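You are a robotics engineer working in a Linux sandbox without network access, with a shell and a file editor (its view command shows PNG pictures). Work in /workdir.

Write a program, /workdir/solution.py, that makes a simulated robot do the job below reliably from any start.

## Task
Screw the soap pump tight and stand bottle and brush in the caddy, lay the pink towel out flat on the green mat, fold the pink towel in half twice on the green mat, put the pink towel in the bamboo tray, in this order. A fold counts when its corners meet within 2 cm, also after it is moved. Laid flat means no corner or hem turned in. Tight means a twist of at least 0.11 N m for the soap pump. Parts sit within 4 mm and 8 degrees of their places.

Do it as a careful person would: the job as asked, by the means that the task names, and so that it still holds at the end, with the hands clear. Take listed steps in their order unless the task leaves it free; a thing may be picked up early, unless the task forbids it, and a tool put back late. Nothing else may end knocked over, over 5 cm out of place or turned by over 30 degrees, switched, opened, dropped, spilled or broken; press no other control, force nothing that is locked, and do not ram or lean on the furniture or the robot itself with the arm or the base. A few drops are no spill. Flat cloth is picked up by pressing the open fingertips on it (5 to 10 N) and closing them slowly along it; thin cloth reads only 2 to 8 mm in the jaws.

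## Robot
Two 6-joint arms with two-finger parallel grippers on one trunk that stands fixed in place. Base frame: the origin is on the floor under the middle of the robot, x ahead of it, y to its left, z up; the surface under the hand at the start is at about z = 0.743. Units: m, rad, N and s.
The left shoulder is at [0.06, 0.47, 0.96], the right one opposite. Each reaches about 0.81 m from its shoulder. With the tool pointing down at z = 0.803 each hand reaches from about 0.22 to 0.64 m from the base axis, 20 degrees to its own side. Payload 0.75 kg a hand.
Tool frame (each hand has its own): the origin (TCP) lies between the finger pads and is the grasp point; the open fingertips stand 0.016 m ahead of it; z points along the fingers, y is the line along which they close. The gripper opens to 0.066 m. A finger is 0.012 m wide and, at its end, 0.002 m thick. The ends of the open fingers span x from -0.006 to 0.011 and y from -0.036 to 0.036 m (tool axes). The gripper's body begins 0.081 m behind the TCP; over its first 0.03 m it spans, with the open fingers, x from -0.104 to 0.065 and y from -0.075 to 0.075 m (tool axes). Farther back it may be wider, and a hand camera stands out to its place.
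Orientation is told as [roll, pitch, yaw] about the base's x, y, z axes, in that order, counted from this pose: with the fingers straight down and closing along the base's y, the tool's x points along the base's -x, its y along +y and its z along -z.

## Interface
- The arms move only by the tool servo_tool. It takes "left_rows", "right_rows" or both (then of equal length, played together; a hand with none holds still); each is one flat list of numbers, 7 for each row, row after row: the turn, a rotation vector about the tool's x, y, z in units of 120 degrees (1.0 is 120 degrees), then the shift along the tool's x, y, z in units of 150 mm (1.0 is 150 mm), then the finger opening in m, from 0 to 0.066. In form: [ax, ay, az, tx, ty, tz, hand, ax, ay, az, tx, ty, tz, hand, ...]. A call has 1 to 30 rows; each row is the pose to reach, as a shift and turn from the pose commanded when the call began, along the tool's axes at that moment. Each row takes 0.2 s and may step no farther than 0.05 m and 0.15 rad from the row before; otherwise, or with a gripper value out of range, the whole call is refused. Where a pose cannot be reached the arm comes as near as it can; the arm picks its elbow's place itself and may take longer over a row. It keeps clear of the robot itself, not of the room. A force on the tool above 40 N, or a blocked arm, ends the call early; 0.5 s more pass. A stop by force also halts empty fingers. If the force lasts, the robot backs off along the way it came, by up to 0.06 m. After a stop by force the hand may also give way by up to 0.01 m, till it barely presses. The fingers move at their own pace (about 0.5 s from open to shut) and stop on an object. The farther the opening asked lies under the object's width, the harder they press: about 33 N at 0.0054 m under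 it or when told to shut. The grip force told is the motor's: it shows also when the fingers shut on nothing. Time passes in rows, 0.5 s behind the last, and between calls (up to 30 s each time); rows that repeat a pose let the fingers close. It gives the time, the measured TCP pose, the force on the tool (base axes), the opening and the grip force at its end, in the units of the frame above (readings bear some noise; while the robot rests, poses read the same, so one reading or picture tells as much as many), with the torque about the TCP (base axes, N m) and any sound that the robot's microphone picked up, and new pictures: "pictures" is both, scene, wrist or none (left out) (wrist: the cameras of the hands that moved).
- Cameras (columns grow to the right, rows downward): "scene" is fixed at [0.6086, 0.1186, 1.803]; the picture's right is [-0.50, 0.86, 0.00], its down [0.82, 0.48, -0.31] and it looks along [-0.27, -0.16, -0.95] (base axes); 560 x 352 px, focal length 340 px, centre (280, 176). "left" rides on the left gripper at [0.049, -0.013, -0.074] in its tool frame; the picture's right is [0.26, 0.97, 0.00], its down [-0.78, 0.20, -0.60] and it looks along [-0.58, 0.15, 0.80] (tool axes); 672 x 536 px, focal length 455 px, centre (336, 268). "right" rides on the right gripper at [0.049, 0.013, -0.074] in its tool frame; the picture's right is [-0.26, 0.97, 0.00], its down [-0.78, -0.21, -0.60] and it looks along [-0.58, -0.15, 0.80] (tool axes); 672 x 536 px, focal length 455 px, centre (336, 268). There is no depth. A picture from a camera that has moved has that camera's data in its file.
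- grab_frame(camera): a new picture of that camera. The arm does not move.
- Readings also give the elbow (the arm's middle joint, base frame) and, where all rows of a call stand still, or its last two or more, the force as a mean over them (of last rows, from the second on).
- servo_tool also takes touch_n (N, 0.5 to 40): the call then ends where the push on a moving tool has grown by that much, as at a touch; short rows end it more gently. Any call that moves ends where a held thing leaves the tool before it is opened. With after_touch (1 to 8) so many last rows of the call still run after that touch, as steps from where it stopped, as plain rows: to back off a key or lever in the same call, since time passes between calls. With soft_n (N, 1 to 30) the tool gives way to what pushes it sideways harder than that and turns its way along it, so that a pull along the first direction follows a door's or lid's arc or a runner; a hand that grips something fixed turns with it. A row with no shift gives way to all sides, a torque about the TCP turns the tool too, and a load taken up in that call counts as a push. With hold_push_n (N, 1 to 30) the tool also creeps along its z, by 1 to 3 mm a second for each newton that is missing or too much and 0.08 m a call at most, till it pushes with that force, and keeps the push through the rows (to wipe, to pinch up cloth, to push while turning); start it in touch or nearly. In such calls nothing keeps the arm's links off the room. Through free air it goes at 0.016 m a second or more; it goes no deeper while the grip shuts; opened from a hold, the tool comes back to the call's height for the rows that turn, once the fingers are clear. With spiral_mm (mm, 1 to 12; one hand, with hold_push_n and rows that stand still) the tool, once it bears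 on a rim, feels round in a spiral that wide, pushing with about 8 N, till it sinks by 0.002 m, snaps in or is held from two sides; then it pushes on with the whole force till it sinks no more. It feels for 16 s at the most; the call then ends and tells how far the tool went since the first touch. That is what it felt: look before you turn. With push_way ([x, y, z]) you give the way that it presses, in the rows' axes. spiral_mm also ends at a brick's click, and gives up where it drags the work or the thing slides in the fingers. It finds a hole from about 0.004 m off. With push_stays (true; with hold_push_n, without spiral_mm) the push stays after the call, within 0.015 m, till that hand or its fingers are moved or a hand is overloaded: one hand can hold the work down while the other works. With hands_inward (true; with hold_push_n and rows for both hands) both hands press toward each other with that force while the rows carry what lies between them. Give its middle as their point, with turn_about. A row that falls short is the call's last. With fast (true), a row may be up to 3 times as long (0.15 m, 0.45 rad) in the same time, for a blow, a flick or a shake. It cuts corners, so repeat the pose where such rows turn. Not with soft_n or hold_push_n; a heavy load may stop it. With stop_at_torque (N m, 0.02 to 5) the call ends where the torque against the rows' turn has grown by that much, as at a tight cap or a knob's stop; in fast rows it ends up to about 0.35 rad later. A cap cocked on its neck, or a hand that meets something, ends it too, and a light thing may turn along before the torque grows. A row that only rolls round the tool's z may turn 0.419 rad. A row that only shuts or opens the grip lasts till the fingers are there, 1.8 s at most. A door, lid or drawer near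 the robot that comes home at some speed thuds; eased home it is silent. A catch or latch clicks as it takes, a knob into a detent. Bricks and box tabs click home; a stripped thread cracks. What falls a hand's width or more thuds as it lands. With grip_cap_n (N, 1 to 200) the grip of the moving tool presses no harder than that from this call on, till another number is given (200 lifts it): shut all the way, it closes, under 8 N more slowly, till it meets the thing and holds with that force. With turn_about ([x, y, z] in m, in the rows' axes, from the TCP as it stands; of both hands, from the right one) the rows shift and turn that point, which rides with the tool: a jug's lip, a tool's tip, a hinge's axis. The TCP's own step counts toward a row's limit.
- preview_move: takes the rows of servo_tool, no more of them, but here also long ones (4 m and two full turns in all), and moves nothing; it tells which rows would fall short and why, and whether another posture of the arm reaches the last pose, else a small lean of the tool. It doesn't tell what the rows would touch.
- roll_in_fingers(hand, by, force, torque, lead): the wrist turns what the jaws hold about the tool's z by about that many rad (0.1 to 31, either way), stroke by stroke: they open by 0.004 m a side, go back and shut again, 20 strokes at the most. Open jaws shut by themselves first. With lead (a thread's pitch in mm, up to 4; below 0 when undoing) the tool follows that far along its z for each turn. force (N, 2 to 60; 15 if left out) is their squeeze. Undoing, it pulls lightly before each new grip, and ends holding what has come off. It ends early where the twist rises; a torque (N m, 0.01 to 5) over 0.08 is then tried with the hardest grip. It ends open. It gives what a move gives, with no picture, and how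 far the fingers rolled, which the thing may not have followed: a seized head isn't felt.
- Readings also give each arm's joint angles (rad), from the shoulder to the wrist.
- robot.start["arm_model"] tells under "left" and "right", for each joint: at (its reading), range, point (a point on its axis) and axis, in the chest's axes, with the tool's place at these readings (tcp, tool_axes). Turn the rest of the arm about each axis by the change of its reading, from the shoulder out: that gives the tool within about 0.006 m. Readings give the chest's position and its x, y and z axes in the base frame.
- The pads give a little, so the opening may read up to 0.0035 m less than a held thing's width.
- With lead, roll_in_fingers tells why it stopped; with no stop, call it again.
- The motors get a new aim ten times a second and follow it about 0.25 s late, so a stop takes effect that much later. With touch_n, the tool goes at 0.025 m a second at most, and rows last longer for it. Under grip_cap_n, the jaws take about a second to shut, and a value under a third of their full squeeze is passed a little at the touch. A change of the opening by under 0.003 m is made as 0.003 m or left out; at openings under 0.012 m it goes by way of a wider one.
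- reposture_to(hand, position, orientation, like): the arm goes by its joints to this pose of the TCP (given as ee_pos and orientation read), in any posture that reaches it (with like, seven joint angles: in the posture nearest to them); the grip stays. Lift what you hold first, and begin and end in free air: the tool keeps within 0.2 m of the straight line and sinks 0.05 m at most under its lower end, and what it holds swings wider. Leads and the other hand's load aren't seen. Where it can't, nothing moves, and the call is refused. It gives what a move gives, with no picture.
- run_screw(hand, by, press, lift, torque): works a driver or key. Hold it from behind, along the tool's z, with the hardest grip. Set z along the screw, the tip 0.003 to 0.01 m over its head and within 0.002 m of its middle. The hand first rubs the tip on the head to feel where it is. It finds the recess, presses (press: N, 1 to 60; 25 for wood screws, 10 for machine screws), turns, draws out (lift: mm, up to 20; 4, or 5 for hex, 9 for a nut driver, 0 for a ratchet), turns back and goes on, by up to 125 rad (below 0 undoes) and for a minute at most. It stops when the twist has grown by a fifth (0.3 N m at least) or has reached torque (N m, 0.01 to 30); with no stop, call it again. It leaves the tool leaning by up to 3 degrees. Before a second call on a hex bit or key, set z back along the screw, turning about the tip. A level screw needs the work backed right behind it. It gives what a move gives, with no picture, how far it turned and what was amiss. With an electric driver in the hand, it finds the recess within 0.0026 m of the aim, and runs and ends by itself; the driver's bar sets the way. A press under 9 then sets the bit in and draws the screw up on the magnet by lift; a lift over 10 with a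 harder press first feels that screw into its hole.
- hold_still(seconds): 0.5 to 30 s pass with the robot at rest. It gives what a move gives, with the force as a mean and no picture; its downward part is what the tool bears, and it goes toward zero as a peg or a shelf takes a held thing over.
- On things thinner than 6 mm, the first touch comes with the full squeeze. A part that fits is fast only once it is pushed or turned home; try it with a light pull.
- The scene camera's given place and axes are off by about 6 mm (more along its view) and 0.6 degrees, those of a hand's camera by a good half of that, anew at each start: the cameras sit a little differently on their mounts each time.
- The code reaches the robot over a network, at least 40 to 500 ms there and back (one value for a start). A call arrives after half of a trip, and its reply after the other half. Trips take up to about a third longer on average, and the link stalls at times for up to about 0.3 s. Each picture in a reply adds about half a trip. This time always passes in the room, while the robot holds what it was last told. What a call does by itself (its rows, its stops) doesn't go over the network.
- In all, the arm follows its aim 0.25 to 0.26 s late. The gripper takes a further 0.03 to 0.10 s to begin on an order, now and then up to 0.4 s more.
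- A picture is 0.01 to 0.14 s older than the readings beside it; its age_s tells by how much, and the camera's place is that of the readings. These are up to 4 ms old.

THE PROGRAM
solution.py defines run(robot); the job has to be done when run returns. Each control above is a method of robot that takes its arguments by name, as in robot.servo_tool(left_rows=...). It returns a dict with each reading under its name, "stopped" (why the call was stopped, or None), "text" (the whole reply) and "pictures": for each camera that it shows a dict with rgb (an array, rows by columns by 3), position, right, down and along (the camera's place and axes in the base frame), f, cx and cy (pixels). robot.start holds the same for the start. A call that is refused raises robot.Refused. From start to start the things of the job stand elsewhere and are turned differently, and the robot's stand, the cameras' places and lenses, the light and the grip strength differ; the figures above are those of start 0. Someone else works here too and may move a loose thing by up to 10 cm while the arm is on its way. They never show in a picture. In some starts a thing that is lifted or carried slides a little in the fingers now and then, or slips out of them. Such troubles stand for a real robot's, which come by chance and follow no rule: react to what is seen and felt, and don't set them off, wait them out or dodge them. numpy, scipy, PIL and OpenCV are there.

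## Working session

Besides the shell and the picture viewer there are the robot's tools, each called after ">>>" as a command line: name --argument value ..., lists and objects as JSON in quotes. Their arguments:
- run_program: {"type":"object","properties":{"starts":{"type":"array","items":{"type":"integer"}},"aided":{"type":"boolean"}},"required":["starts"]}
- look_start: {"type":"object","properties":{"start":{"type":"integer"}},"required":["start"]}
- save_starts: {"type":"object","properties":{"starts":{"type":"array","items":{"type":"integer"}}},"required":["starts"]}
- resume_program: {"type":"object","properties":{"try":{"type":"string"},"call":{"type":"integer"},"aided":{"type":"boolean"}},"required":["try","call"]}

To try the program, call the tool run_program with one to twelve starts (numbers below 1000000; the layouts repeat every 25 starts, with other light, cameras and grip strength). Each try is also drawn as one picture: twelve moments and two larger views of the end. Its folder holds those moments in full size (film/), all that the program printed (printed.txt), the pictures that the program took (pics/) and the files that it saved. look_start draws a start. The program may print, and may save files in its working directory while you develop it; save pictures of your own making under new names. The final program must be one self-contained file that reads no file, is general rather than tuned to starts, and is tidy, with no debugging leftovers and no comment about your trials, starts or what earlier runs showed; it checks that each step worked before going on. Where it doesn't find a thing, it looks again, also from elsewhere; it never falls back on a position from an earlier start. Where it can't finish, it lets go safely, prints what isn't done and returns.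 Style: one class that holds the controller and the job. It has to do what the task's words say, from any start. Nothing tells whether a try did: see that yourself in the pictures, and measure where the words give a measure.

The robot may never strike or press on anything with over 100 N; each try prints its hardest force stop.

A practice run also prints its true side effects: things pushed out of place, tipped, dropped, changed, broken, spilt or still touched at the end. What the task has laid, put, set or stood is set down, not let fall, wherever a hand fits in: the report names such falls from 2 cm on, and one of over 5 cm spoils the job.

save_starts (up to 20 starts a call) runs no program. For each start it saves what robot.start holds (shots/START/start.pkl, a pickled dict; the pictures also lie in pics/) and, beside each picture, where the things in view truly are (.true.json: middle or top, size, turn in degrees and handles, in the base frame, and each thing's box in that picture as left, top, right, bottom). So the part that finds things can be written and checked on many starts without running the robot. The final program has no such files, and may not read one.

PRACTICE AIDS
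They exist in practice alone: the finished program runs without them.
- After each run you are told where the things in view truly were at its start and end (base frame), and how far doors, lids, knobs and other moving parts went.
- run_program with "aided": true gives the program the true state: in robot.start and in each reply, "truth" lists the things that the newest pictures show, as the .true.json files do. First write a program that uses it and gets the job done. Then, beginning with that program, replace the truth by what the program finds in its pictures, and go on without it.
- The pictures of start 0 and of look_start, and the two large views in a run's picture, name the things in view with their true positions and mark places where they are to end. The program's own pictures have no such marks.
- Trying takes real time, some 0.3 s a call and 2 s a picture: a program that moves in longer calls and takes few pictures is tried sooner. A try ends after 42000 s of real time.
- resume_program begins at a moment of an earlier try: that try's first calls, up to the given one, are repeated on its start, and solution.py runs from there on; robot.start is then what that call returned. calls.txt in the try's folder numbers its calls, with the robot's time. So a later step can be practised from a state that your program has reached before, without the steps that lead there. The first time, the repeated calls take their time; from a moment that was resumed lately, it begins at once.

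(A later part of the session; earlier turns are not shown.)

>>> run_program --starts '[1102,1103,1106,1109,1111,1112,1113,1150,1151,1152,1153,1154]' --aided true

```text
start 1102: the program ran to its end; ended at 545 s after 469 calls; force stops 1, the hardest at 41 N; side effects: none; picture: runs/043_start1102/film.png
truly, at the start (base frame, m): stone caddy middle [0.318, 0.327, 0.757], turned -92.0 degrees; soap bottle middle [0.471, 0.311, 0.794], turned -99.0 degrees; nail brush middle [0.373, 0.416, 0.773], turned 129.0 degrees; soap pump middle [0.564, 0.314, 0.753], turned -39.0 degrees; pink towel middle [0.623, -0.268, 0.765], its own corners [[0.632, -0.345, 0.743], [0.689, -0.262, 0.743], [0.626, -0.123, 0.743], [0.663, -0.326, 0.806]], 21% lying open; green mat top [0.38, -0.005, 0.743], turned -90.0 degrees; towel tray top [0.37, -0.395, 0.746], turned -90.0 degrees
truly, at the end (base frame, m): stone caddy middle [0.318, 0.327, 0.757], turned -92.0 degrees; soap bottle middle [0.348, 0.325, 0.804], turned 157.0 degrees; nail brush middle [0.186, 0.365, 0.759], turned 155.0 degrees; soap pump middle [0.348, 0.32, 0.867], turned -7.0 degrees; pink towel middle [0.623, -0.268, 0.765], its own corners [[0.632, -0.345, 0.743], [0.689, -0.262, 0.743], [0.626, -0.123, 0.743], [0.663, -0.326, 0.806]], 21% lying open; green mat top [0.38, -0.005, 0.743], turned -90.0 degrees; towel tray top [0.37, -0.395, 0.746], turned -90.0 degrees; teal t-shirt middle [0.436, 0.72, 0.742], its own corners (two of the hem, then the upper outer ends) [[0.205, 0.553, 0.742], [0.205, 0.886, 0.742], [0.551, 0.972, 0.743], [0.551, 0.468, 0.743]], the middle of its top edge [0.639, 0.72, 0.742], 100% lying open; bamboo tray middle [0.37, -0.395, 0.751], turned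 -90.0 degrees
0 r 143] RETRY RuntimeError('the soap pump slipped from the fingers') ['screw_on_pump', 'put_on_pump', 'seat', 'carry', 'carry', 'check_hold']
Attempt 2 to screw the soap pump tight failed: the soap pump slipped from the fingers.
[290.7 r 310] DROP soap bottle with its pump seat 3/17 [316.9, 90.0, 758.2]
[295.0 r 315] FELL [[0.313, 0.089, 0.797], 1, -164.0] width 29.8
[295.0 r 315] RETRY RuntimeError('the way of the soap bottle with its pump was blocked') ['stand_in_caddy', 'stand_in_caddy', 'seat', 'carry', 'carry']
Attempt 1 to stand the bottle in the caddy failed: the way of the soap bottle with its pump was blocked.
A hand met something and was stopped after 301 s.
[344.6 r 366] IN soap bottle with its pump
[359.7 r 379] DROP brush seat 13/25 [283.3, 402.8, 790.0]
[367.5 r 385] FELL [[0.186, 0.415, 0.759], 90, 157.0] width 0.0
[367.5 r 385] RETRY RuntimeError('the brush slipped from the fingers') ['stand_in_caddy', 'stand_in_caddy', 'seat', 'carry', 'carry', 'check_hold']
Attempt 1 to stand the brush in the caddy failed: the brush slipped from the fingers.
[394.0 r 416] RETRY RuntimeError('the brush was not found') ['stand_in_caddy', 'stand_in_caddy', 'set_upright', 'locate']
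Attempt 2 to stand the brush in the caddy failed: the brush was not found.
[419.0 r 444] RETRY RuntimeError('the brush was not found') ['stand_in_caddy', 'stand_in_caddy', 'set_upright', 'locate']
Attempt 3 to stand the brush in the caddy failed: the brush was not found.
[442.1 r 472] RETRY RuntimeError('the brush was not found') ['stand_in_caddy', 'stand_in_caddy', 'set_upright', 'locate']
Attempt 4 to stand the brush in the caddy failed: the brush was not found.
[465.3 r 499] RETRY RuntimeError('the brush was not found') ['stand_in_caddy', 'stand_in_caddy', 'set_upright', 'locate']
Attempt 5 to stand the brush in the caddy failed: the brush was not found.
[488.5 r 526] RETRY RuntimeError('the brush was not found') ['stand_in_caddy', 'stand_in_caddy', 'set_upright', 'locate']
Attempt 6 to stand the brush in the caddy failed: the brush was not found.
[511.6 r 552] RETRY RuntimeError('the brush was not found') ['stand_in_caddy', 'stand_in_caddy', 'set_upright', 'locate']
Attempt 7 to stand the brush in the caddy failed: the brush was not found.
[534.5 r 577] RETRY RuntimeError('the brush was not found') ['stand_in_caddy', 'stand_in_caddy', 'set_upright', 'locate']
Attempt 8 to stand the brush in the caddy failed: the brush was not found.
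[536.2 r 578] FAILED 8 attempts have failed

start 1103: the program ran to its end; ended at 498 s after 378 calls; force stops 0; side effects: none; picture: runs/043_start1103/film.png
truly, at the start (base frame, m): stone caddy middle [0.351, 0.332, 0.757], turned -110.0 degrees; soap bottle middle [0.636, 0.335, 0.794], turned -66.0 degrees; nail brush middle [0.465, 0.317, 0.773], turned 95.0 degrees; soap pump middle [0.538, 0.422, 0.753], turned -82.0 degrees; pink towel middle [0.644, -0.282, 0.765], its own corners [[0.685, -0.366, 0.743], [0.707, -0.256, 0.743], [0.628, -0.141, 0.743], [0.688, -0.354, 0.796]], 21% lying open; green mat top [0.43, -0.005, 0.743], turned -90.0 degrees; towel tray top [0.42, -0.395, 0.746], turned -90.0 degrees; bamboo tray middle [0.42, -0.395, 0.751], turned -90.0 degrees
truly, at the end (base frame, m): stone caddy middle [0.351, 0.332, 0.757], turned -110.0 degrees; soap bottle middle [0.379, 0.321, 0.804], turned -40.0 degrees; nail brush middle [0.316, 0.344, 0.783], turned -148.0 degrees; soap pump middle [0.377, 0.316, 0.867], turned -23.0 degrees; pink towel middle [0.644, -0.282, 0.765], its own corners [[0.685, -0.366, 0.743], [0.707, -0.256, 0.743], [0.628, -0.141, 0.743], [0.688, -0.354, 0.796]], 21% lying open; green mat top [0.43, -0.005, 0.743], turned -90.0 degrees; towel tray top [0.42, -0.395, 0.746], turned -90.0 degrees; bamboo tray middle [0.42, -0.395, 0.751], turned -90.0 degrees
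[ 31.2 r  24] PLAN ['soap bottle carry', 'soap pump seat']
[ 49.6 r  39] DROP soap bottle carry 3/22 [586.6, 295.2, 758.0]
[ 54.4 r  44] FELL [[0.589, 0.291, 0.794], 0, -57.0] width 46.8
[ 54.4 r  44] RETRY RuntimeError('the way of the soap bottle was blocked') ['screw_on_pump', 'put_on_pump', 'move_bottle', 'put_down', 'carry', 'carry']
Attempt 1 to screw the soap pump tight failed: the way of the soap bottle was blocked.
[207.5 r 188] DROP soap pump seat 12/16 [296.0, 94.7, 871.5]
[213.6 r 198] FELL [[0.306, 0.094, 0.764], 0, 64.0] width 0.0
[213.6 r 198] RETRY RuntimeError('the soap pump slipped from the fingers') ['screw_on_pump', 'put_on_pump', 'seat', 'carry', 'carry', 'check_hold']
Attempt 2 to screw the soap pump tight failed: the soap pump slipped from the fingers.
[448.3 r 448] IN soap bottle with its pump
[496.2 r 497] IN brush
[497.5 r 497] DONE

start 1106: the program ran to its end; ended at 487 s after 356 calls; force stops 0; side effects: none; picture: runs/043_start1106/film.png
truly, at the start (base frame, m): stone caddy middle [0.283, 0.34, 0.757], turned -65.0 degrees; soap bottle middle [0.561, 0.325, 0.794], turned -143.0 degrees; nail brush middle [0.466, 0.305, 0.773], turned 9.0 degrees; soap pump middle [0.465, 0.382, 0.753], turned -140.0 degrees; pink towel middle [0.605, -0.322, 0.765], its own corners [[0.577, -0.397, 0.743], [0.674, -0.341, 0.743], [0.676, -0.194, 0.743], [0.582, -0.399, 0.8]], 20% lying open; green mat top [0.38, -0.005, 0.743], turned -90.0 degrees; towel tray top [0.37, -0.395, 0.746], turned -90.0 degrees; bamboo tray middle [0.37, -0.395, 0.751], turned -90.0 degrees
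truly, at the end (base frame, m): stone caddy middle [0.284, 0.34, 0.757], turned -65.0 degrees; soap bottle middle [0.311, 0.353, 0.804], turned 169.0 degrees; nail brush middle [0.251, 0.324, 0.783], turned 53.0 degrees; soap pump middle [0.307, 0.356, 0.867], turned -134.0 degrees; pink towel middle [0.605, -0.322, 0.765], its own corners [[0.577, -0.397, 0.743], [0.674, -0.341, 0.743], [0.676, -0.194, 0.743], [0.582, -0.399, 0.8]], 20% lying open; green mat top [0.38, -0.005, 0.743], turned -90.0 degrees; towel tray top [0.37, -0.395, 0.746], turned -90.0 degrees; bamboo tray middle [0.37, -0.395, 0.751], turned -90.0 degrees
[ 31.8 r  25] PLAN ['soap pump seat', 'soap pump stand']
[ 80.4 r  66] RETRY RuntimeError('the soap pump slipped from the fingers') ['screw_on_pump', 'put_on_pump', 'set_upright', 'lay_outward', 'put_down', 'carry', 'carry', 'check_hold']
Attempt 1 to screw the soap pump tight failed: the soap pump slipped from the fingers.
[133.9 r 112] DROP soap pump stand 10/14 [422.6, 128.5, 773.6]
[141.5 r 120] FELL [[0.412, 0.133, 0.765], 1, -107.0] width 16.4
[141.5 r 120] RETRY RuntimeError('the soap pump slipped from the fingers') ['screw_on_pump', 'put_on_pump', 'set_upright', 'stand_up', 'set_down', 'check_hold']
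Attempt 2 to screw the soap pump tight failed: the soap pump slipped from the fingers.
[184.3 r 163] DROP soap pump seat 13/16 [295.4, 66.3, 876.0]
[191.9 r 174] FELL [[0.28, 0.086, 0.764], 0, -113.0] width 0.0
[191.9 r 174] RETRY RuntimeError('the soap pump slipped from the fingers') ['screw_on_pump', 'put_on_pump', 'seat', 'carry', 'carry', 'check_hold']
Attempt 3 to screw the soap pump tight failed: the soap pump slipped from the fingers.
[441.1 r 449] IN soap bottle with its pump
[485.3 r 491] IN brush
[486.7 r 491] DONE

start 1109: the program ran to its end; ended at 518 s after 325 calls; force stops 0; side effects: none; picture: runs/043_start1109/film.png
truly, at the start (base frame, m): stone caddy middle [0.294, 0.362, 0.757], turned -110.0 degrees; soap bottle middle [0.428, 0.371, 0.794], turned -100.0 degrees; nail brush middle [0.642, 0.382, 0.773], turned -155.0 degrees; soap pump middle [0.524, 0.304, 0.753], turned 122.0 degrees; pink towel middle [0.593, -0.274, 0.765], its own corners [[0.622, -0.346, 0.743], [0.662, -0.252, 0.743], [0.585, -0.125, 0.743], [0.643, -0.32, 0.799]], 21% lying open; green mat top [0.38, -0.005, 0.743], turned -90.0 degrees; towel tray top [0.37, -0.395, 0.746], turned -90.0 degrees; bamboo tray middle [0.37, -0.395, 0.751], turned -90.0 degrees
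truly, at the end (base frame, m): stone caddy middle [0.294, 0.362, 0.757], turned -110.0 degrees; soap bottle middle [0.37, 0.302, 0.765], turned 139.0 degrees; nail brush middle [0.642, 0.382, 0.773], turned -155.0 degrees; soap pump middle [0.414, 0.347, 0.769], turned -41.0 degrees; pink towel middle [0.593, -0.274, 0.765], its own corners [[0.622, -0.346, 0.743], [0.662, -0.252, 0.743], [0.585, -0.125, 0.743], [0.643, -0.32, 0.799]], 21% lying open; green mat top [0.38, -0.005, 0.743], turned -90.0 degrees; towel tray top [0.37, -0.395, 0.746], turned -90.0 degrees; teal t-shirt middle [0.436, 0.72, 0.742], its own corners (two of the hem, then the upper outer ends) [[0.205, 0.553, 0.742], [0.205, 0.886, 0.742], [0.551, 0.972, 0.743], [0.551, 0.468, 0.743]], the middle of its top edge [0.639, 0.72, 0.742], 100% lying open; bamboo tray middle [0.37, -0.395, 0.751], turned -90.0 degrees
17 [321.9, 248.9, 790.8]
[426.1 r 425] FELL [[0.37, 0.302, 0.765], 90, 139.0] width 0.0
[426.1 r 425] RETRY RuntimeError('the soap bottle with its pump slipped from the fingers') ['stand_in_caddy', 'stand_in_caddy', 'seat', 'carry', 'carry', 'check_hold']
Attempt 1 to stand the bottle in the caddy failed: the soap bottle with its pump slipped from the fingers.
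[443.9 r 440] RETRY RuntimeError('there is no room to hold the soap bottle with its pump') ['stand_in_caddy', 'stand_in_caddy', 'set_upright', 'lay_outward', 'take', '<lambda>', 'waist_grip']
Attempt 2 to stand the bottle in the caddy failed: there is no room to hold the soap bottle with its pump.
[452.5 r 449] RETRY RuntimeError('there is no room to hold the soap bottle with its pump') ['stand_in_caddy', 'stand_in_caddy', 'set_upright', 'lay_outward', 'take', '<lambda>', 'waist_grip']
Attempt 3 to stand the bottle in the caddy failed: there is no room to hold the soap bottle with its pump.
[460.5 r 457] RETRY RuntimeError('there is no room to hold the soap bottle with its pump') ['stand_in_caddy', 'stand_in_caddy', 'set_upright', 'lay_outward', 'take', '<lambda>', 'waist_grip']
Attempt 4 to stand the bottle in the caddy failed: there is no room to hold the soap bottle with its pump.
[468.5 r 465] RETRY RuntimeError('there is no room to hold the soap bottle with its pump') ['stand_in_caddy', 'stand_in_caddy', 'set_upright', 'lay_outward', 'take', '<lambda>', 'waist_grip']
Attempt 5 to stand the bottle in the caddy failed: there is no room to hold the soap bottle with its pump.
[488.5 r 483] RETRY RuntimeError('there is no room to hold the soap bottle with its pump') ['stand_in_caddy', 'stand_in_caddy', 'set_upright', 'lay_outward', 'take', '<lambda>', 'waist_grip']
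Attempt 6 to stand the bottle in the caddy failed: there is no room to hold the soap bottle with its pump.
[496.8 r 492] RETRY RuntimeError('there is no room to hold the soap bottle with its pump') ['stand_in_caddy', 'stand_in_caddy', 'set_upright', 'lay_outward', 'take', '<lambda>', 'waist_grip']
Attempt 7 to stand the bottle in the caddy failed: there is no room to hold the soap bottle with its pump.
[504.9 r 500] RETRY RuntimeError('there is no room to hold the soap bottle with its pump') ['stand_in_caddy', 'stand_in_caddy', 'set_upright', 'lay_outward', 'take', '<lambda>', 'waist_grip']
Attempt 8 to stand the bottle in the caddy failed: there is no room to hold the soap bottle with its pump.
[509.3 r 503] FAILED 8 attempts have failed

start 1111: the program ran to its end; ended at 335 s after 202 calls; force stops 1, the hardest at 48 N; side effects: none; picture: runs/043_start1111/film.png
truly, at the start (base frame, m): stone caddy middle [0.281, 0.33, 0.757], turned -104.0 degrees; soap bottle middle [0.437, 0.315, 0.794], turned 53.0 degrees; nail brush middle [0.52, 0.417, 0.773], turned 18.0 degrees; soap pump middle [0.413, 0.43, 0.761], turned -62.0 degrees; pink towel middle [0.642, -0.253, 0.767], its own corners [[0.628, -0.326, 0.743], [0.708, -0.266, 0.743], [0.676, -0.116, 0.743], [0.691, -0.308, 0.796]], 19% lying open; green mat top [0.38, -0.005, 0.743], turned -90.0 degrees; towel tray top [0.37, -0.395, 0.746], turned -90.0 degrees; bamboo tray middle [0.37, -0.395, 0.751], turned -90.0 degrees
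truly, at the end (base frame, m): stone caddy middle [0.281, 0.329, 0.757], turned -104.0 degrees; soap bottle middle [0.311, 0.322, 0.804], turned -28.0 degrees; nail brush middle [0.247, 0.339, 0.783], turned 9.0 degrees; soap pump middle [0.309, 0.327, 0.867], turned -166.0 degrees; pink towel middle [0.642, -0.253, 0.767], its own corners [[0.628, -0.326, 0.743], [0.708, -0.266, 0.743], [0.676, -0.116, 0.743], [0.691, -0.308, 0.796]], 19% lying open; green mat top [0.38, -0.005, 0.743], turned -90.0 degrees; towel tray top [0.37, -0.395, 0.746], turned -90.0 degrees; bamboo tray middle [0.37, -0.395, 0.751], turned -90.0 degrees
[ 38.4 r  29] PLAN ['soap pump stand']
[258.6 r 263] IN soap bottle with its pump
A hand met something and was stopped after 328 s.
[333.0 r 339] IN brush
[335.0 r 340] DONE

start 1112: the program ran to its end; ended at 429 s after 281 calls; force stops 0; side effects: none; picture: runs/043_start1112/film.png
truly, at the start (base frame, m): stone caddy middle [0.285, 0.321, 0.757], turned -86.0 degrees; soap bottle middle [0.639, 0.296, 0.794], turned -23.0 degrees; nail brush middle [0.465, 0.352, 0.773], turned -86.0 degrees; soap pump middle [0.282, 0.431, 0.753], turned 84.0 degrees; pink towel middle [0.681, -0.224, 0.767], its own corners [[0.696, -0.299, 0.743], [0.748, -0.215, 0.743], [0.68, -0.087, 0.743], [0.667, -0.284, 0.807]], 19% lying open; green mat top [0.38, -0.005, 0.743], turned -90.0 degrees; towel tray top [0.37, -0.395, 0.746], turned -90.0 degrees; bamboo tray middle [0.37, -0.395, 0.751], turned -90.0 degrees
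truly, at the end (base frame, m): stone caddy middle [0.285, 0.321, 0.757], turned -86.0 degrees; soap bottle middle [0.315, 0.323, 0.804], turned 66.0 degrees; nail brush middle [0.249, 0.318, 0.783], turned -62.0 degrees; soap pump middle [0.315, 0.328, 0.867], turned 180.0 degrees; pink towel middle [0.681, -0.224, 0.767], its own corners [[0.696, -0.299, 0.743], [0.748, -0.215, 0.743], [0.68, -0.087, 0.743], [0.667, -0.284, 0.807]], 19% lying open; green mat top [0.38, -0.005, 0.743], turned -90.0 degrees; towel tray top [0.37, -0.395, 0.746], turned -90.0 degrees; bamboo tray middle [0.37, -0.395, 0.751], turned -90.0 degrees
[ 33.9 r  26] PLAN ['soap bottle with its pump seat']
[262.8 r 275] DROP soap bottle with its pump seat 14/16 [311.0, 327.4, 798.7]
[270.4 r 285] FELL [[0.283, 0.423, 0.765], 90, -175.0] width 0.0
[270.4 r 285] RETRY RuntimeError('the soap bottle with its pump slipped from the fingers') ['stand_in_caddy', 'stand_in_caddy', 'seat', 'carry', 'carry', 'check_hold']
Attempt 1 to stand the bottle in the caddy failed: the soap bottle with its pump slipped from the fingers.
[382.4 r 395] IN soap bottle with its pump
[427.6 r 438] IN brush
[429.2 r 439] DONE

start 1113: the program ran to its end; ended at 405 s after 270 calls; force stops 0; side effects: none; picture: runs/043_start1113/film.png
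truly, at the start (base frame, m): stone caddy middle [0.299, 0.344, 0.757], turned -98.0 degrees; soap bottle middle [0.508, 0.331, 0.794], turned -138.0 degrees; nail brush middle [0.358, 0.471, 0.773], turned -120.0 degrees; soap pump middle [0.426, 0.366, 0.753], turned -118.0 degrees; pink towel middle [0.607, -0.299, 0.767], its own corners [[0.617, -0.377, 0.743], [0.676, -0.296, 0.743], [0.622, -0.164, 0.743], [0.613, -0.357, 0.795]], 19% lying open; green mat top [0.38, -0.005, 0.743], turned -90.0 degrees; towel tray top [0.37, -0.395, 0.746], turned -90.0 degrees; bamboo tray middle [0.37, -0.395, 0.751], turned -90.0 degrees
truly, at the end (base frame, m): stone caddy middle [0.299, 0.344, 0.757], turned -98.0 degrees; soap bottle middle [0.329, 0.34, 0.804], turned 114.0 degrees; nail brush middle [0.263, 0.349, 0.783], turned -133.0 degrees; soap pump middle [0.329, 0.334, 0.867], turned -7.0 degrees; pink towel middle [0.607, -0.299, 0.767], its own corners [[0.617, -0.377, 0.743], [0.676, -0.296, 0.743], [0.622, -0.164, 0.743], [0.613, -0.357, 0.795]], 19% lying open; green mat top [0.38, -0.005, 0.743], turned -90.0 degrees; towel tray top [0.37, -0.395, 0.746], turned -90.0 degrees; bamboo tray middle [0.37, -0.395, 0.751], turned -90.0 degrees
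[ 35.4 r  27] PLAN ['soap bottle with its pump seat', 'soap pump lay']
[ 89.9 r  71] DROP soap pump lay 25/37 [405.2, 235.6, 777.0]
[ 99.3 r  81] FELL [[0.41, 0.215, 0.756], 104, -37.0] width 30.7
[ 99.3 r  81] RETRY RuntimeError('the way of the soap pump was blocked') ['screw_on_pump', 'put_on_pump', 'set_upright', 'lay_outward', 'put_down', 'carry', 'carry']
Attempt 1 to screw the soap pump tight failed: the way of the soap pump was blocked.
[290.9 r 303] DROP soap bottle with its pump seat 4/17 [317.3, 115.3, 758.1]
[296.2 r 309] FELL [[0.313, 0.118, 0.797], 1, 161.0] width 30.5
[296.2 r 309] RETRY RuntimeError('the way of the soap bottle with its pump was blocked') ['stand_in_caddy', 'stand_in_caddy', 'seat', 'carry', 'carry']
Attempt 1 to stand the bottle in the caddy failed: the way of the soap bottle with its pump was blocked.
[361.8 r 373] IN soap bottle with its pump
[403.1 r 409] IN brush
[404.8 r 410] DONE

start 1150: the program ran to its end; ended at 1534 s after 942 calls; force stops 2, the hardest at 40 N; side effects: guest towel is still touched; picture: runs/043_start1150/film.png
truly, at the start (base frame, m): stone caddy middle [0.323, 0.336, 0.757], turned -95.0 degrees; soap bottle middle [0.481, 0.389, 0.794], turned 145.0 degrees; nail brush middle [0.439, 0.316, 0.773], turned -94.0 degrees; soap pump middle [0.336, 0.429, 0.753], turned 58.0 degrees; pink towel middle [0.608, -0.288, 0.766], its own corners [[0.627, -0.371, 0.743], [0.671, -0.278, 0.743], [0.59, -0.146, 0.743], [0.65, -0.344, 0.805]], 20% lying open; green mat top [0.38, -0.005, 0.743], turned -90.0 degrees; towel tray top [0.37, -0.395, 0.746], turned -90.0 degrees; bamboo tray middle [0.37, -0.395, 0.751], turned -90.0 degrees
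truly, at the end (base frame, m): stone caddy middle [0.323, 0.336, 0.757], turned -95.0 degrees; soap bottle middle [0.481, 0.389, 0.794], turned 145.0 degrees; nail brush middle [0.439, 0.316, 0.773], turned -94.0 degrees; soap pump middle [0.336, 0.429, 0.753], turned 58.0 degrees; pink towel middle [0.401, -0.028, 0.751], its own corners [[0.481, -0.247, 0.775], [0.262, -0.242, 0.748], [0.262, 0.191, 0.746], [0.476, 0.185, 0.768]], 78% lying open; green mat top [0.38, -0.005, 0.743], turned -90.0 degrees; bamboo tray middle [0.367, -0.392, 0.751], turned -90.0 degrees
.0] [467.5, -461.8, 746.0] 9.5 19.3 0.010
[319.5 r 751] RETRY RuntimeError('the lowest layer stayed') ['put_towel_away', 'stow', 'transfer']
Attempt 1 to put the towel in the tray failed: the lowest layer stayed.
[507.9 r1324] FLAT 0.99 1
[531.9 r1370] FOLD1 [[2, -13, 12], [12, -4, 22]]
[567.7 r1439] FOLD2 20.6 [[0, 0, 0], [5, -4, 13], [-1, 7, 14], [-5, 14, 21]]
[567.7 r1439] RETRY RuntimeError('the corners of the folded towel lie 23 mm apart') ['put_towel_away', 'fold_across', 'fold_across']
Attempt 2 to fold the towel twice failed: the corners of the folded towel lie 23 mm apart.
[712.9 r1825] FLAT 0.97 -1
[736.7 r1875] FOLD1 [[-2, -13, 10], [6, -12, 15]]
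[772.3 r1953] FOLD2 12.8 [[0, 0, 0], [5, -11, 7], [10, -8, 15], [9, -4, 23]]
[816.8 r2089] VIEW 200 [458.8, -455.4, 746.0] [467.0, -462.8, 746.0] 11.1 7.9 0.017
[825.8 r2110] PRESSED 12.1 [[0, 0, 0], [5, 1, 11], [5, 11, 13], [-3, 8, 26]]
[831.4 r2120] VIEW 205 [463.0, -458.3, 746.0] [470.0, -463.9, 746.0] 8.9 5.0 0.010
[840.4 r2140] PRESSED 11.7 [[0, 0, 0], [5, 0, 3], [6, 10, 7], [2, 5, 10]]
[846.2 r2150] VIEW 210 [462.9, -458.9, 746.0] [469.4, -464.4, 746.0] 8.5 5.2 0.008
A hand met something and was stopped after 856 s.
[867.6 r2204] RETRY RuntimeError('the lowest layer stayed') ['put_towel_away', 'stow', 'transfer']
Attempt 3 to put the towel in the tray failed: the lowest layer stayed.
[969.5 r2590] RETRY RuntimeError("the towel's corner could not be taken") ['put_towel_away', 'spread_towel', 'shake_out', 'take_diagonal', 'take_lowest_corner']
Attempt 4 to lay the towel out flat failed: the towel's corner could not be taken.
[1131.6 r3096] FLAT 0.99 1
[1155.6 r3148] FOLD1 [[5, -13, 14], [15, -2, 19]]
[1191.5 r3223] FOLD2 18.4 [[0, 0, 0], [12, -2, 11], [2, 4, 15], [-4, 7, 19]]
[1237.2 r3357] VIEW 300 [451.9, -451.0, 746.0] [463.4, -453.1, 746.0] 11.8 10.7 0.009
[1246.0 r3381] PRESSED 17.0 [[0, 0, 0], [-1, 16, 3], [-8, 4, 4], [-9, 1, 10]]
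[1251.7 r3390] VIEW 305 [456.7, -454.4, 746.0] [465.7, -457.1, 746.0] 9.4 7.0 0.008
[1260.7 r3410] PRESSED 17.9 [[0, 0, 0], [-2, 17, 5], [-9, 4, 9], [-10, 1, 16]]
[1266.3 r3419] VIEW 310 [457.6, -458.1, 746.0] [467.3, -460.8, 746.0] 10.1 8.6 0.009
A hand met something and was stopped after 1277 s.
[1289.3 r3466] RETRY RuntimeError('the lowest layer stayed') ['put_towel_away', 'stow', 'transfer']
Attempt 5 to put the towel in the tray failed: the lowest layer stayed.
[1519.4 r4172] FLAT 0.99 -1
[1533.0 r4204] FOLD1 [[214, -6, 22], [219, -5, 27]]
[1533.0 r4204] TIMEUP

start 1151: the program ran to its end; ended at 1482 s after 886 calls; force stops 0; side effects: guest towel is still touched; picture: runs/043_start1151/film.png
truly, at the start (base frame, m): stone caddy middle [0.296, 0.326, 0.757], turned -91.0 degrees; soap bottle middle [0.643, 0.304, 0.794], turned 84.0 degrees; nail brush middle [0.384, 0.435, 0.773], turned -124.0 degrees; soap pump middle [0.527, 0.312, 0.753], turned -164.0 degrees; pink towel middle [0.669, -0.269, 0.766], its own corners [[0.662, -0.347, 0.743], [0.741, -0.283, 0.743], [0.706, -0.124, 0.743], [0.702, -0.325, 0.813]], 20% lying open; green mat top [0.38, -0.005, 0.743], turned -90.0 degrees; towel tray top [0.37, -0.395, 0.746], turned -90.0 degrees; bamboo tray middle [0.37, -0.395, 0.751], turned -90.0 degrees
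truly, at the end (base frame, m): stone caddy middle [0.296, 0.326, 0.757], turned -91.0 degrees; soap bottle middle [0.643, 0.304, 0.794], turned 84.0 degrees; nail brush middle [0.384, 0.435, 0.773], turned -124.0 degrees; soap pump middle [0.527, 0.312, 0.753], turned -164.0 degrees; pink towel middle [0.368, -0.132, 0.879], its own corners [[0.319, -0.217, 0.746], [0.412, 0.015, 0.748], [0.316, -0.233, 0.91], [0.353, -0.172, 1.115]], 15% lying open; green mat top [0.38, -0.005, 0.743], turned -90.0 degrees; bamboo tray middle [0.368, -0.395, 0.751], turned -90.0 degrees
[258.3 r 672] FLAT 0.98 1
[281.9 r 720] FOLD1 [[9, -7, 6], [1, 3, 18]]
[317.0 r 790] FOLD2 17.0 [[0, 0, 0], [1, 3, 6], [7, -7, 16], [-5, 5, 17]]
[366.1 r 908] VIEW 87 [447.0, -458.5, 746.0] [461.0, -458.9, 746.0] 14.0 16.4 0.010
[375.0 r 930] PRESSED 14.8 [[0, 0, 0], [2, 2, 6], [13, 7, 8], [3, -2, 18]]
[380.7 r 941] VIEW 92 [451.4, -460.8, 746.0] [462.5, -463.4, 746.0] 11.3 17.1 0.004
[389.6 r 959] PRESSED 15.0 [[0, 0, 0], [3, 0, 2], [14, 5, 2], [5, -7, 10]]
[395.1 r 968] VIEW 97 [453.0, -462.4, 746.0] [462.6, -464.8, 746.0] 9.9 17.2 0.004
[416.0 r1018] RETRY RuntimeError('the lowest layer stayed') ['put_towel_away', 'stow', 'transfer']
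Attempt 1 to put the towel in the tray failed: the lowest layer stayed.
[690.8 r1902] FLAT 1.0 1
[714.2 r1953] FOLD1 [[10, -4, 16], [3, 4, 19]]
[749.2 r2024] FOLD2 16.8 [[0, 0, 0], [1, 7, 10], [6, -9, 21], [-1, 6, 20]]
[789.6 r2140] VIEW 185 [448.7, -455.0, 746.0] [465.9, -456.8, 746.0] 17.4 11.6 0.010
[798.5 r2162] PRESSED 14.0 [[0, 0, 0], [-2, 3, 4], [12, 4, 6], [1, 3, 15]]
[804.1 r2171] VIEW 190 [449.5, -460.4, 746.0] [465.0, -461.7, 746.0] 15.5 14.6 0.004
[812.7 r2193] PRESSED 15.1 [[0, 0, 0], [-2, 3, 6], [13, 5, 12], [-1, 1, 19]]
[818.2 r2204] VIEW 195 [451.9, -460.9, 746.0] [467.9, -462.5, 746.0] 16.1 16.6 0.002
[839.1 r2253] RETRY RuntimeError('the lowest layer stayed') ['put_towel_away', 'stow', 'transfer']
Attempt 2 to put the towel in the tray failed: the lowest layer stayed.
[1073.9 r3053] RETRY RuntimeError('the towel slipped from the fingers') ['put_towel_away', 'spread_towel', 'shake_out', 'lay_out', 'lay_down', 'carry_cloth']
Attempt 3 to lay the towel out flat failed: the towel slipped from the fingers.
[1337.0 r3810] FLAT 0.97 1
[1360.4 r3858] FOLD1 [[13, -3, 15], [2, 3, 11]]
[1396.3 r3946] FOLD2 26.2 [[0, 0, 0], [3, 5, 5], [17, -10, 14], [0, 10, 18]]
[1396.3 r3946] RETRY RuntimeError('the corners of the folded towel lie 28 mm apart') ['put_towel_away', 'fold_across', 'fold_across']
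Attempt 4 to fold the towel twice failed: the corners of the folded towel lie 28 mm apart.
[1482.0 r4211] TIMEUP

start 1152: the program ran to its end; ended at 1437 s after 888 calls; force stops 1, the hardest at 40 N; side effects: guest towel is still touched; picture: runs/043_start1152/film.png
truly, at the start (base frame, m): stone caddy middle [0.318, 0.327, 0.757], turned -92.0 degrees; soap bottle middle [0.471, 0.311, 0.794], turned -99.0 degrees; nail brush middle [0.373, 0.416, 0.773], turned 129.0 degrees; soap pump middle [0.564, 0.314, 0.753], turned -39.0 degrees; pink towel middle [0.623, -0.268, 0.765], its own corners [[0.632, -0.345, 0.743], [0.689, -0.262, 0.743], [0.626, -0.123, 0.743], [0.663, -0.326, 0.806]], 21% lying open; green mat top [0.38, -0.005, 0.743], turned -90.0 degrees; towel tray top [0.37, -0.395, 0.746], turned -90.0 degrees; bamboo tray middle [0.37, -0.395, 0.751], turned -90.0 degrees
truly, at the end (base frame, m): stone caddy middle [0.318, 0.327, 0.757], turned -92.0 degrees; soap bottle middle [0.471, 0.311, 0.794], turned -99.0 degrees; nail brush middle [0.373, 0.416, 0.773], turned 129.0 degrees; soap pump middle [0.564, 0.314, 0.753], turned -39.0 degrees; pink towel middle [0.364, -0.084, 1.232], its own corners [[0.361, -0.113, 1.436], [0.323, -0.122, 1.231], [0.357, -0.019, 0.989], [0.3, -0.124, 1.084]], 10% lying open; green mat top [0.38, -0.005, 0.743], turned -90.0 degrees; towel tray top [0.371, -0.395, 0.746], turned -90.0 degrees; bamboo tray middle [0.371, -0.395, 0.751], turned -90.0 degrees
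8] RETRY RuntimeError('the towel slipped from the fingers') ['put_towel_away', 'spread_towel', 'shake_out', 'take_diagonal', 'take_lowest_corner', 'carry_cloth']
Attempt 2 to lay the towel out flat failed: the towel slipped from the fingers.
[516.4 r1425] FLAT 0.99 -1
[539.5 r1474] FOLD1 [[-8, -11, 18], [-8, -2, 14]]
[539.5 r1474] RETRY RuntimeError('the corners of the first fold do not meet') ['put_towel_away', 'fold_long', 'fold_long']
Attempt 3 to fold the towel twice failed: the corners of the first fold do not meet.
[719.1 r2025] FLAT 0.97 1
[741.4 r2071] FOLD1 [[-1, -10, 18], [5, -4, 11]]
[775.1 r2142] FOLD2 12.8 [[0, 0, 0], [4, -2, 6], [-6, 6, 11], [0, 6, 24]]
[823.9 r2281] VIEW 194 [448.0, -456.3, 746.0] [448.7, -456.9, 746.0] 0.9 1.9 0.013
[832.3 r2301] PRESSED 5.4 [[0, 0, 0], [-1, 5, 4], [-3, 0, 8], [0, 1, 14]]
[837.9 r2311] VIEW 199 [451.3, -460.6, 746.0] [452.4, -461.1, 746.0] 1.2 1.5 0.009
[846.2 r2330] PRESSED 5.7 [[0, 0, 0], [0, 5, 7], [-4, 1, 14], [0, 3, 22]]
[851.5 r2340] VIEW 204 [451.4, -462.5, 746.0] [452.9, -463.0, 746.0] 1.6 1.1 0.008
[866.4 r2379] RETRY RuntimeError('the lowest layer stayed') ['put_towel_away', 'stow', 'transfer']
Attempt 4 to put the towel in the tray failed: the lowest layer stayed.
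[910.3 r2567] RETRY RuntimeError('the towel slipped from the fingers') ['put_towel_away', 'spread_towel', 'shake_out', 'take_diagonal', 'take_lowest_corner', 'lowest_ray']
Attempt 5 to lay the towel out flat failed: the towel slipped from the fingers.
[1115.9 r3211] FLAT 1.0 -1
[1138.8 r3262] FOLD1 [[-2, -15, 18], [-5, 1, 15]]
[1173.6 r3340] FOLD2 9.1 [[0, 0, 0], [-8, 1, 7], [-9, -1, 13], [-6, 6, 23]]
[1216.7 r3436] VIEW 292 [470.4, -448.8, 746.0] [474.9, -457.0, 746.0] 9.3 4.5 0.040
[1225.1 r3454] PRESSED 5.8 [[0, 0, 0], [1, -3, 8], [5, -1, 14], [0, 2, 23]]
[1230.4 r3461] VIEW 297 [468.4, -454.1, 746.0] [473.2, -457.5, 746.0] 5.8 2.8 0.032
[1238.8 r3475] PRESSED 6.3 [[0, 0, 0], [2, -4, 5], [6, -2, 11], [3, 0, 17]]
[1244.2 r3483] VIEW 302 [468.9, -454.0, 746.0] [473.2, -457.8, 746.0] 5.7 2.8 0.028
[1264.0 r3546] RETRY RuntimeError('the lowest layer stayed') ['put_towel_away', 'stow', 'transfer']
Attempt 6 to put the towel in the tray failed: the lowest layer stayed.
[1308.0 r3729] RETRY RuntimeError('the towel slipped from the fingers') ['put_towel_away', 'spread_towel', 'shake_out', 'take_diagonal', 'take_lowest_corner', 'lowest_ray']
Attempt 7 to lay the towel out flat failed: the towel slipped from the fingers.
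[1436.5 r4223] TIMEUP

start 1153: the program ran to its end; ended at 1505 s after 906 calls; force stops 0; side effects: none; picture: runs/043_start1153/film.png
truly, at the start (base frame, m): stone caddy middle [0.351, 0.332, 0.757], turned -110.0 degrees; soap bottle middle [0.636, 0.335, 0.794], turned -66.0 degrees; nail brush middle [0.465, 0.317, 0.773], turned 95.0 degrees; soap pump middle [0.538, 0.422, 0.753], turned -82.0 degrees; pink towel middle [0.644, -0.282, 0.765], its own corners [[0.685, -0.366, 0.743], [0.707, -0.257, 0.743], [0.628, -0.142, 0.743], [0.687, -0.354, 0.796]], 21% lying open; green mat top [0.43, -0.005, 0.743], turned -90.0 degrees; towel tray top [0.42, -0.395, 0.746], turned -90.0 degrees; bamboo tray middle [0.42, -0.395, 0.751], turned -90.0 degrees
truly, at the end (base frame, m): stone caddy middle [0.351, 0.332, 0.757], turned -110.0 degrees; soap bottle middle [0.636, 0.335, 0.794], turned -66.0 degrees; nail brush middle [0.465, 0.317, 0.773], turned 95.0 degrees; soap pump middle [0.538, 0.422, 0.753], turned -82.0 degrees; pink towel middle [0.407, -0.38, 0.762], its own corners [[0.511, -0.456, 0.755], [0.517, -0.445, 0.759], [0.511, -0.438, 0.751], [0.506, -0.441, 0.749]], 25% lying open; green mat top [0.43, -0.005, 0.743], turned -90.0 degrees; towel tray top [0.42, -0.395, 0.746], turned -90.0 degrees; bamboo tray middle [0.42, -0.395, 0.751], turned -90.0 degrees; teal t-shirt middle [0.487, 0.72, 0.742], its own corners (two of the hem, then the upper outer ends) [[0.255, 0.553, 0.742], [0.255, 0.886, 0.742], [0.601, 0.972, 0.743], [0.601, 0.467, 0.743]], the middle of its top edge [0.689, 0.72, 0.742], 100% lying open
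[168.1 r 367] FLAT 0.97 1
[191.1 r 417] FOLD1 [[9, -7, 14], [1, -4, 11]]
[226.7 r 486] FOLD2 18.4 [[0, 0, 0], [2, 0, 6], [10, -5, 17], [-2, 9, 22]]
[226.7 r 486] RETRY RuntimeError('the corners of the folded towel lie 20 mm apart') ['put_towel_away', 'fold_across', 'fold_across']
Attempt 1 to fold the towel twice failed: the corners of the folded towel lie 20 mm apart.
[430.5 r1049] FLAT 0.99 -1
[454.3 r1102] FOLD1 [[1, -12, 18], [-12, 15, 6]]
[490.1 r1170] FOLD2 27.5 [[0, 0, 0], [-8, 9, 9], [-16, 16, 5], [-15, 23, 20]]
[490.1 r1170] RETRY RuntimeError('the corners of the folded towel lie 28 mm apart') ['put_towel_away', 'fold_across', 'fold_across']
Attempt 2 to fold the towel twice failed: the corners of the folded towel lie 28 mm apart.
[633.2 r1666] RETRY RuntimeError("the towel's corner could not be taken") ['put_towel_away', 'spread_towel', 'shake_out', 'take_diagonal', 'take_lowest_corner']
Attempt 3 to lay the towel out flat failed: the towel's corner could not be taken.
[819.1 r2286] FLAT 0.98 1
[842.4 r2336] FOLD1 [[8, -7, 18], [-1, -3, 7]]
[877.8 r2405] FOLD2 16.2 [[0, 0, 0], [-1, -1, 6], [-2, -8, 13], [-8, 7, 18]]
[923.8 r2523] VIEW 220 [503.8, -451.8, 746.0] [514.3, -451.8, 746.0] 10.6 16.1 0.009
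[932.2 r2542] PRESSED 16.1 [[0, 0, 0], [2, 3, 6], [6, 9, 10], [-2, -5, 15]]
[937.6 r2551] VIEW 225 [504.1, -455.1, 746.0] [516.0, -455.1, 746.0] 11.9 18.3 0.003
[945.2 r2565] PRESSED 18.4 [[0, 0, 0], [4, 4, 2], [7, 11, 5], [-2, -5, 9]]
[950.6 r2573] VIEW 230 [507.4, -455.0, 746.0] [518.9, -455.8, 746.0] 11.5 18.3 0.005
[971.6 r2627] RETRY RuntimeError('the lowest layer stayed') ['put_towel_away', 'stow', 'transfer']
Attempt 4 to put the towel in the tray failed: the lowest layer stayed.
[1100.1 r3112] RETRY RuntimeError('the left hand cannot reach [0.347 0.038 0.697]') ['put_towel_away', 'spread_towel', 'shake_out', 'take_diagonal', 'take_lowest_corner', 'swing', 'posture']
Attempt 5 to lay the towel out flat failed: the left hand cannot reach [0.347 0.038 0.697].
[1393.8 r3923] FLAT 0.99 1
[1417.5 r3976] FOLD1 [[-4, -10, 4], [-1, -2, 13]]
[1453.6 r4050] FOLD2 9.8 [[0, 0, 0], [-2, 0, 6], [2, -9, 19], [2, 0, 26]]
[1494.0 r4174] VIEW 350 [510.8, -446.8, 746.0] [518.5, -446.8, 746.0] 7.7 10.7 0.004
[1502.8 r4197] PRESSED 18.1 [[0, 0, 0], [4, 2, 1], [11, -1, 4], [6, -16, 6]]
[1504.8 r4204] TIMEUP

start 1154: the program ran to its end; ended at 1503 s after 851 calls; force stops 1, the hardest at 49 N; side effects: guest towel is still touched; picture: runs/043_start1154/film.png
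truly, at the start (base frame, m): stone caddy middle [0.452, 0.424, 0.757], turned -177.0 degrees; soap bottle middle [0.387, 0.31, 0.794], turned -93.0 degrees; nail brush middle [0.651, 0.266, 0.773], turned -64.0 degrees; soap pump middle [0.63, 0.415, 0.753], turned -33.0 degrees; pink towel middle [0.634, -0.274, 0.769], its own corners [[0.619, -0.348, 0.742], [0.701, -0.29, 0.743], [0.667, -0.14, 0.743], [0.673, -0.275, 0.807]], 18% lying open; green mat top [0.43, -0.005, 0.743], turned -90.0 degrees; towel tray top [0.42, -0.395, 0.746], turned -90.0 degrees
truly, at the end (base frame, m): stone caddy middle [0.452, 0.424, 0.757], turned -177.0 degrees; soap bottle middle [0.387, 0.31, 0.794], turned -93.0 degrees; nail brush middle [0.651, 0.266, 0.773], turned -64.0 degrees; soap pump middle [0.63, 0.415, 0.753], turned -33.0 degrees; pink towel middle [0.416, -0.387, 0.763], its own corners [[0.518, -0.459, 0.753], [0.512, -0.446, 0.748], [0.525, -0.441, 0.758], [0.523, -0.452, 0.756]], 23% lying open; green mat top [0.43, -0.005, 0.743], turned -90.0 degrees; bamboo tray middle [0.419, -0.394, 0.751], turned -90.0 degrees; teal t-shirt middle [0.486, 0.72, 0.742], its own corners (two of the hem, then the upper outer ends) [[0.255, 0.553, 0.742], [0.255, 0.886, 0.742], [0.601, 0.972, 0.743], [0.601, 0.468, 0.743]], the middle of its top edge [0.689, 0.72, 0.742], 100% lying open
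[222.5 r 564] FLAT 0.98 -1
[249.3 r 617] FOLD1 [[-8, -14, 13], [-2, -2, 21]]
A hand met something and was stopped after 261 s.
[288.1 r 691] FOLD2 15.3 [[0, 0, 0], [-6, -1, 5], [0, -13, 11], [8, 0, 24]]
[288.1 r 691] RETRY RuntimeError('the corners of the folded towel lie 18 mm apart') ['put_towel_away', 'fold_across', 'fold_across']
Attempt 1 to fold the towel twice failed: the corners of the folded towel lie 18 mm apart.
[450.0 r1123] FLAT 0.97 1
[476.9 r1174] FOLD1 [[4, -14, 18], [8, -6, 14]]
[514.8 r1250] FOLD2 9.5 [[0, 0, 0], [7, -6, 5], [9, -3, 12], [4, 0, 26]]
[562.7 r1380] VIEW 126 [515.4, -453.7, 746.0] [517.7, -464.3, 746.0] 10.9 13.3 0.009
[572.7 r1398] PRESSED 21.4 [[0, 0, 0], [5, 14, 3], [4, 21, 5], [7, 11, 12]]
[578.8 r1407] VIEW 131 [516.2, -457.4, 746.0] [517.8, -467.0, 746.0] 9.7 15.2 0.008
[587.7 r1425] PRESSED 23.1 [[0, 0, 0], [6, 16, 4], [7, 22, 7], [9, 10, 14]]
[593.9 r1435] VIEW 136 [515.3, -459.7, 746.0] [517.8, -468.0, 746.0] 8.7 14.3 0.011
[617.1 r1493] RETRY RuntimeError('the lowest layer stayed') ['put_towel_away', 'stow', 'transfer']
Attempt 2 to put the towel in the tray failed: the lowest layer stayed.
[933.2 r2577] FLAT 0.98 -1
[960.0 r2635] FOLD1 [[-3, -9, 16], [2, -9, 17]]
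[997.8 r2722] FOLD2 14.6 [[0, 0, 0], [0, -8, 7], [4, -14, 12], [4, -2, 23]]
[1045.2 r2879] VIEW 232 [509.4, -453.5, 746.0] [516.9, -463.6, 746.0] 12.5 12.0 0.018
[1054.1 r2906] PRESSED 13.0 [[0, 0, 0], [0, -1, 6], [6, 9, 18], [-5, 11, 22]]
[1060.1 r2918] VIEW 237 [512.6, -455.7, 746.0] [522.3, -466.3, 746.0] 14.3 13.1 0.012
[1069.8 r2942] PRESSED 11.3 [[0, 0, 0], [0, -1, 5], [8, 7, 11], [-3, 8, 13]]
[1075.7 r2952] VIEW 242 [512.5, -456.2, 746.0] [522.6, -467.1, 746.0] 14.8 12.4 0.017
[1099.6 r3023] RETRY RuntimeError('the lowest layer stayed') ['put_towel_away', 'stow', 'transfer']
Attempt 3 to put the towel in the tray failed: the lowest layer stayed.
[1386.8 r3925] FLAT 0.99 1
[1413.2 r3984] FOLD1 [[-3, -13, 18], [2, -8, 4]]
[1451.5 r4063] FOLD2 9.2 [[0, 0, 0], [2, -7, 3], [0, -4, 11], [4, 2, 29]]
[1495.2 r4190] VIEW 330 [524.2, -445.0, 746.0] [523.8, -467.6, 746.0] 22.5 23.9 0.011
[1503.3 r4202] TIMEUP
```

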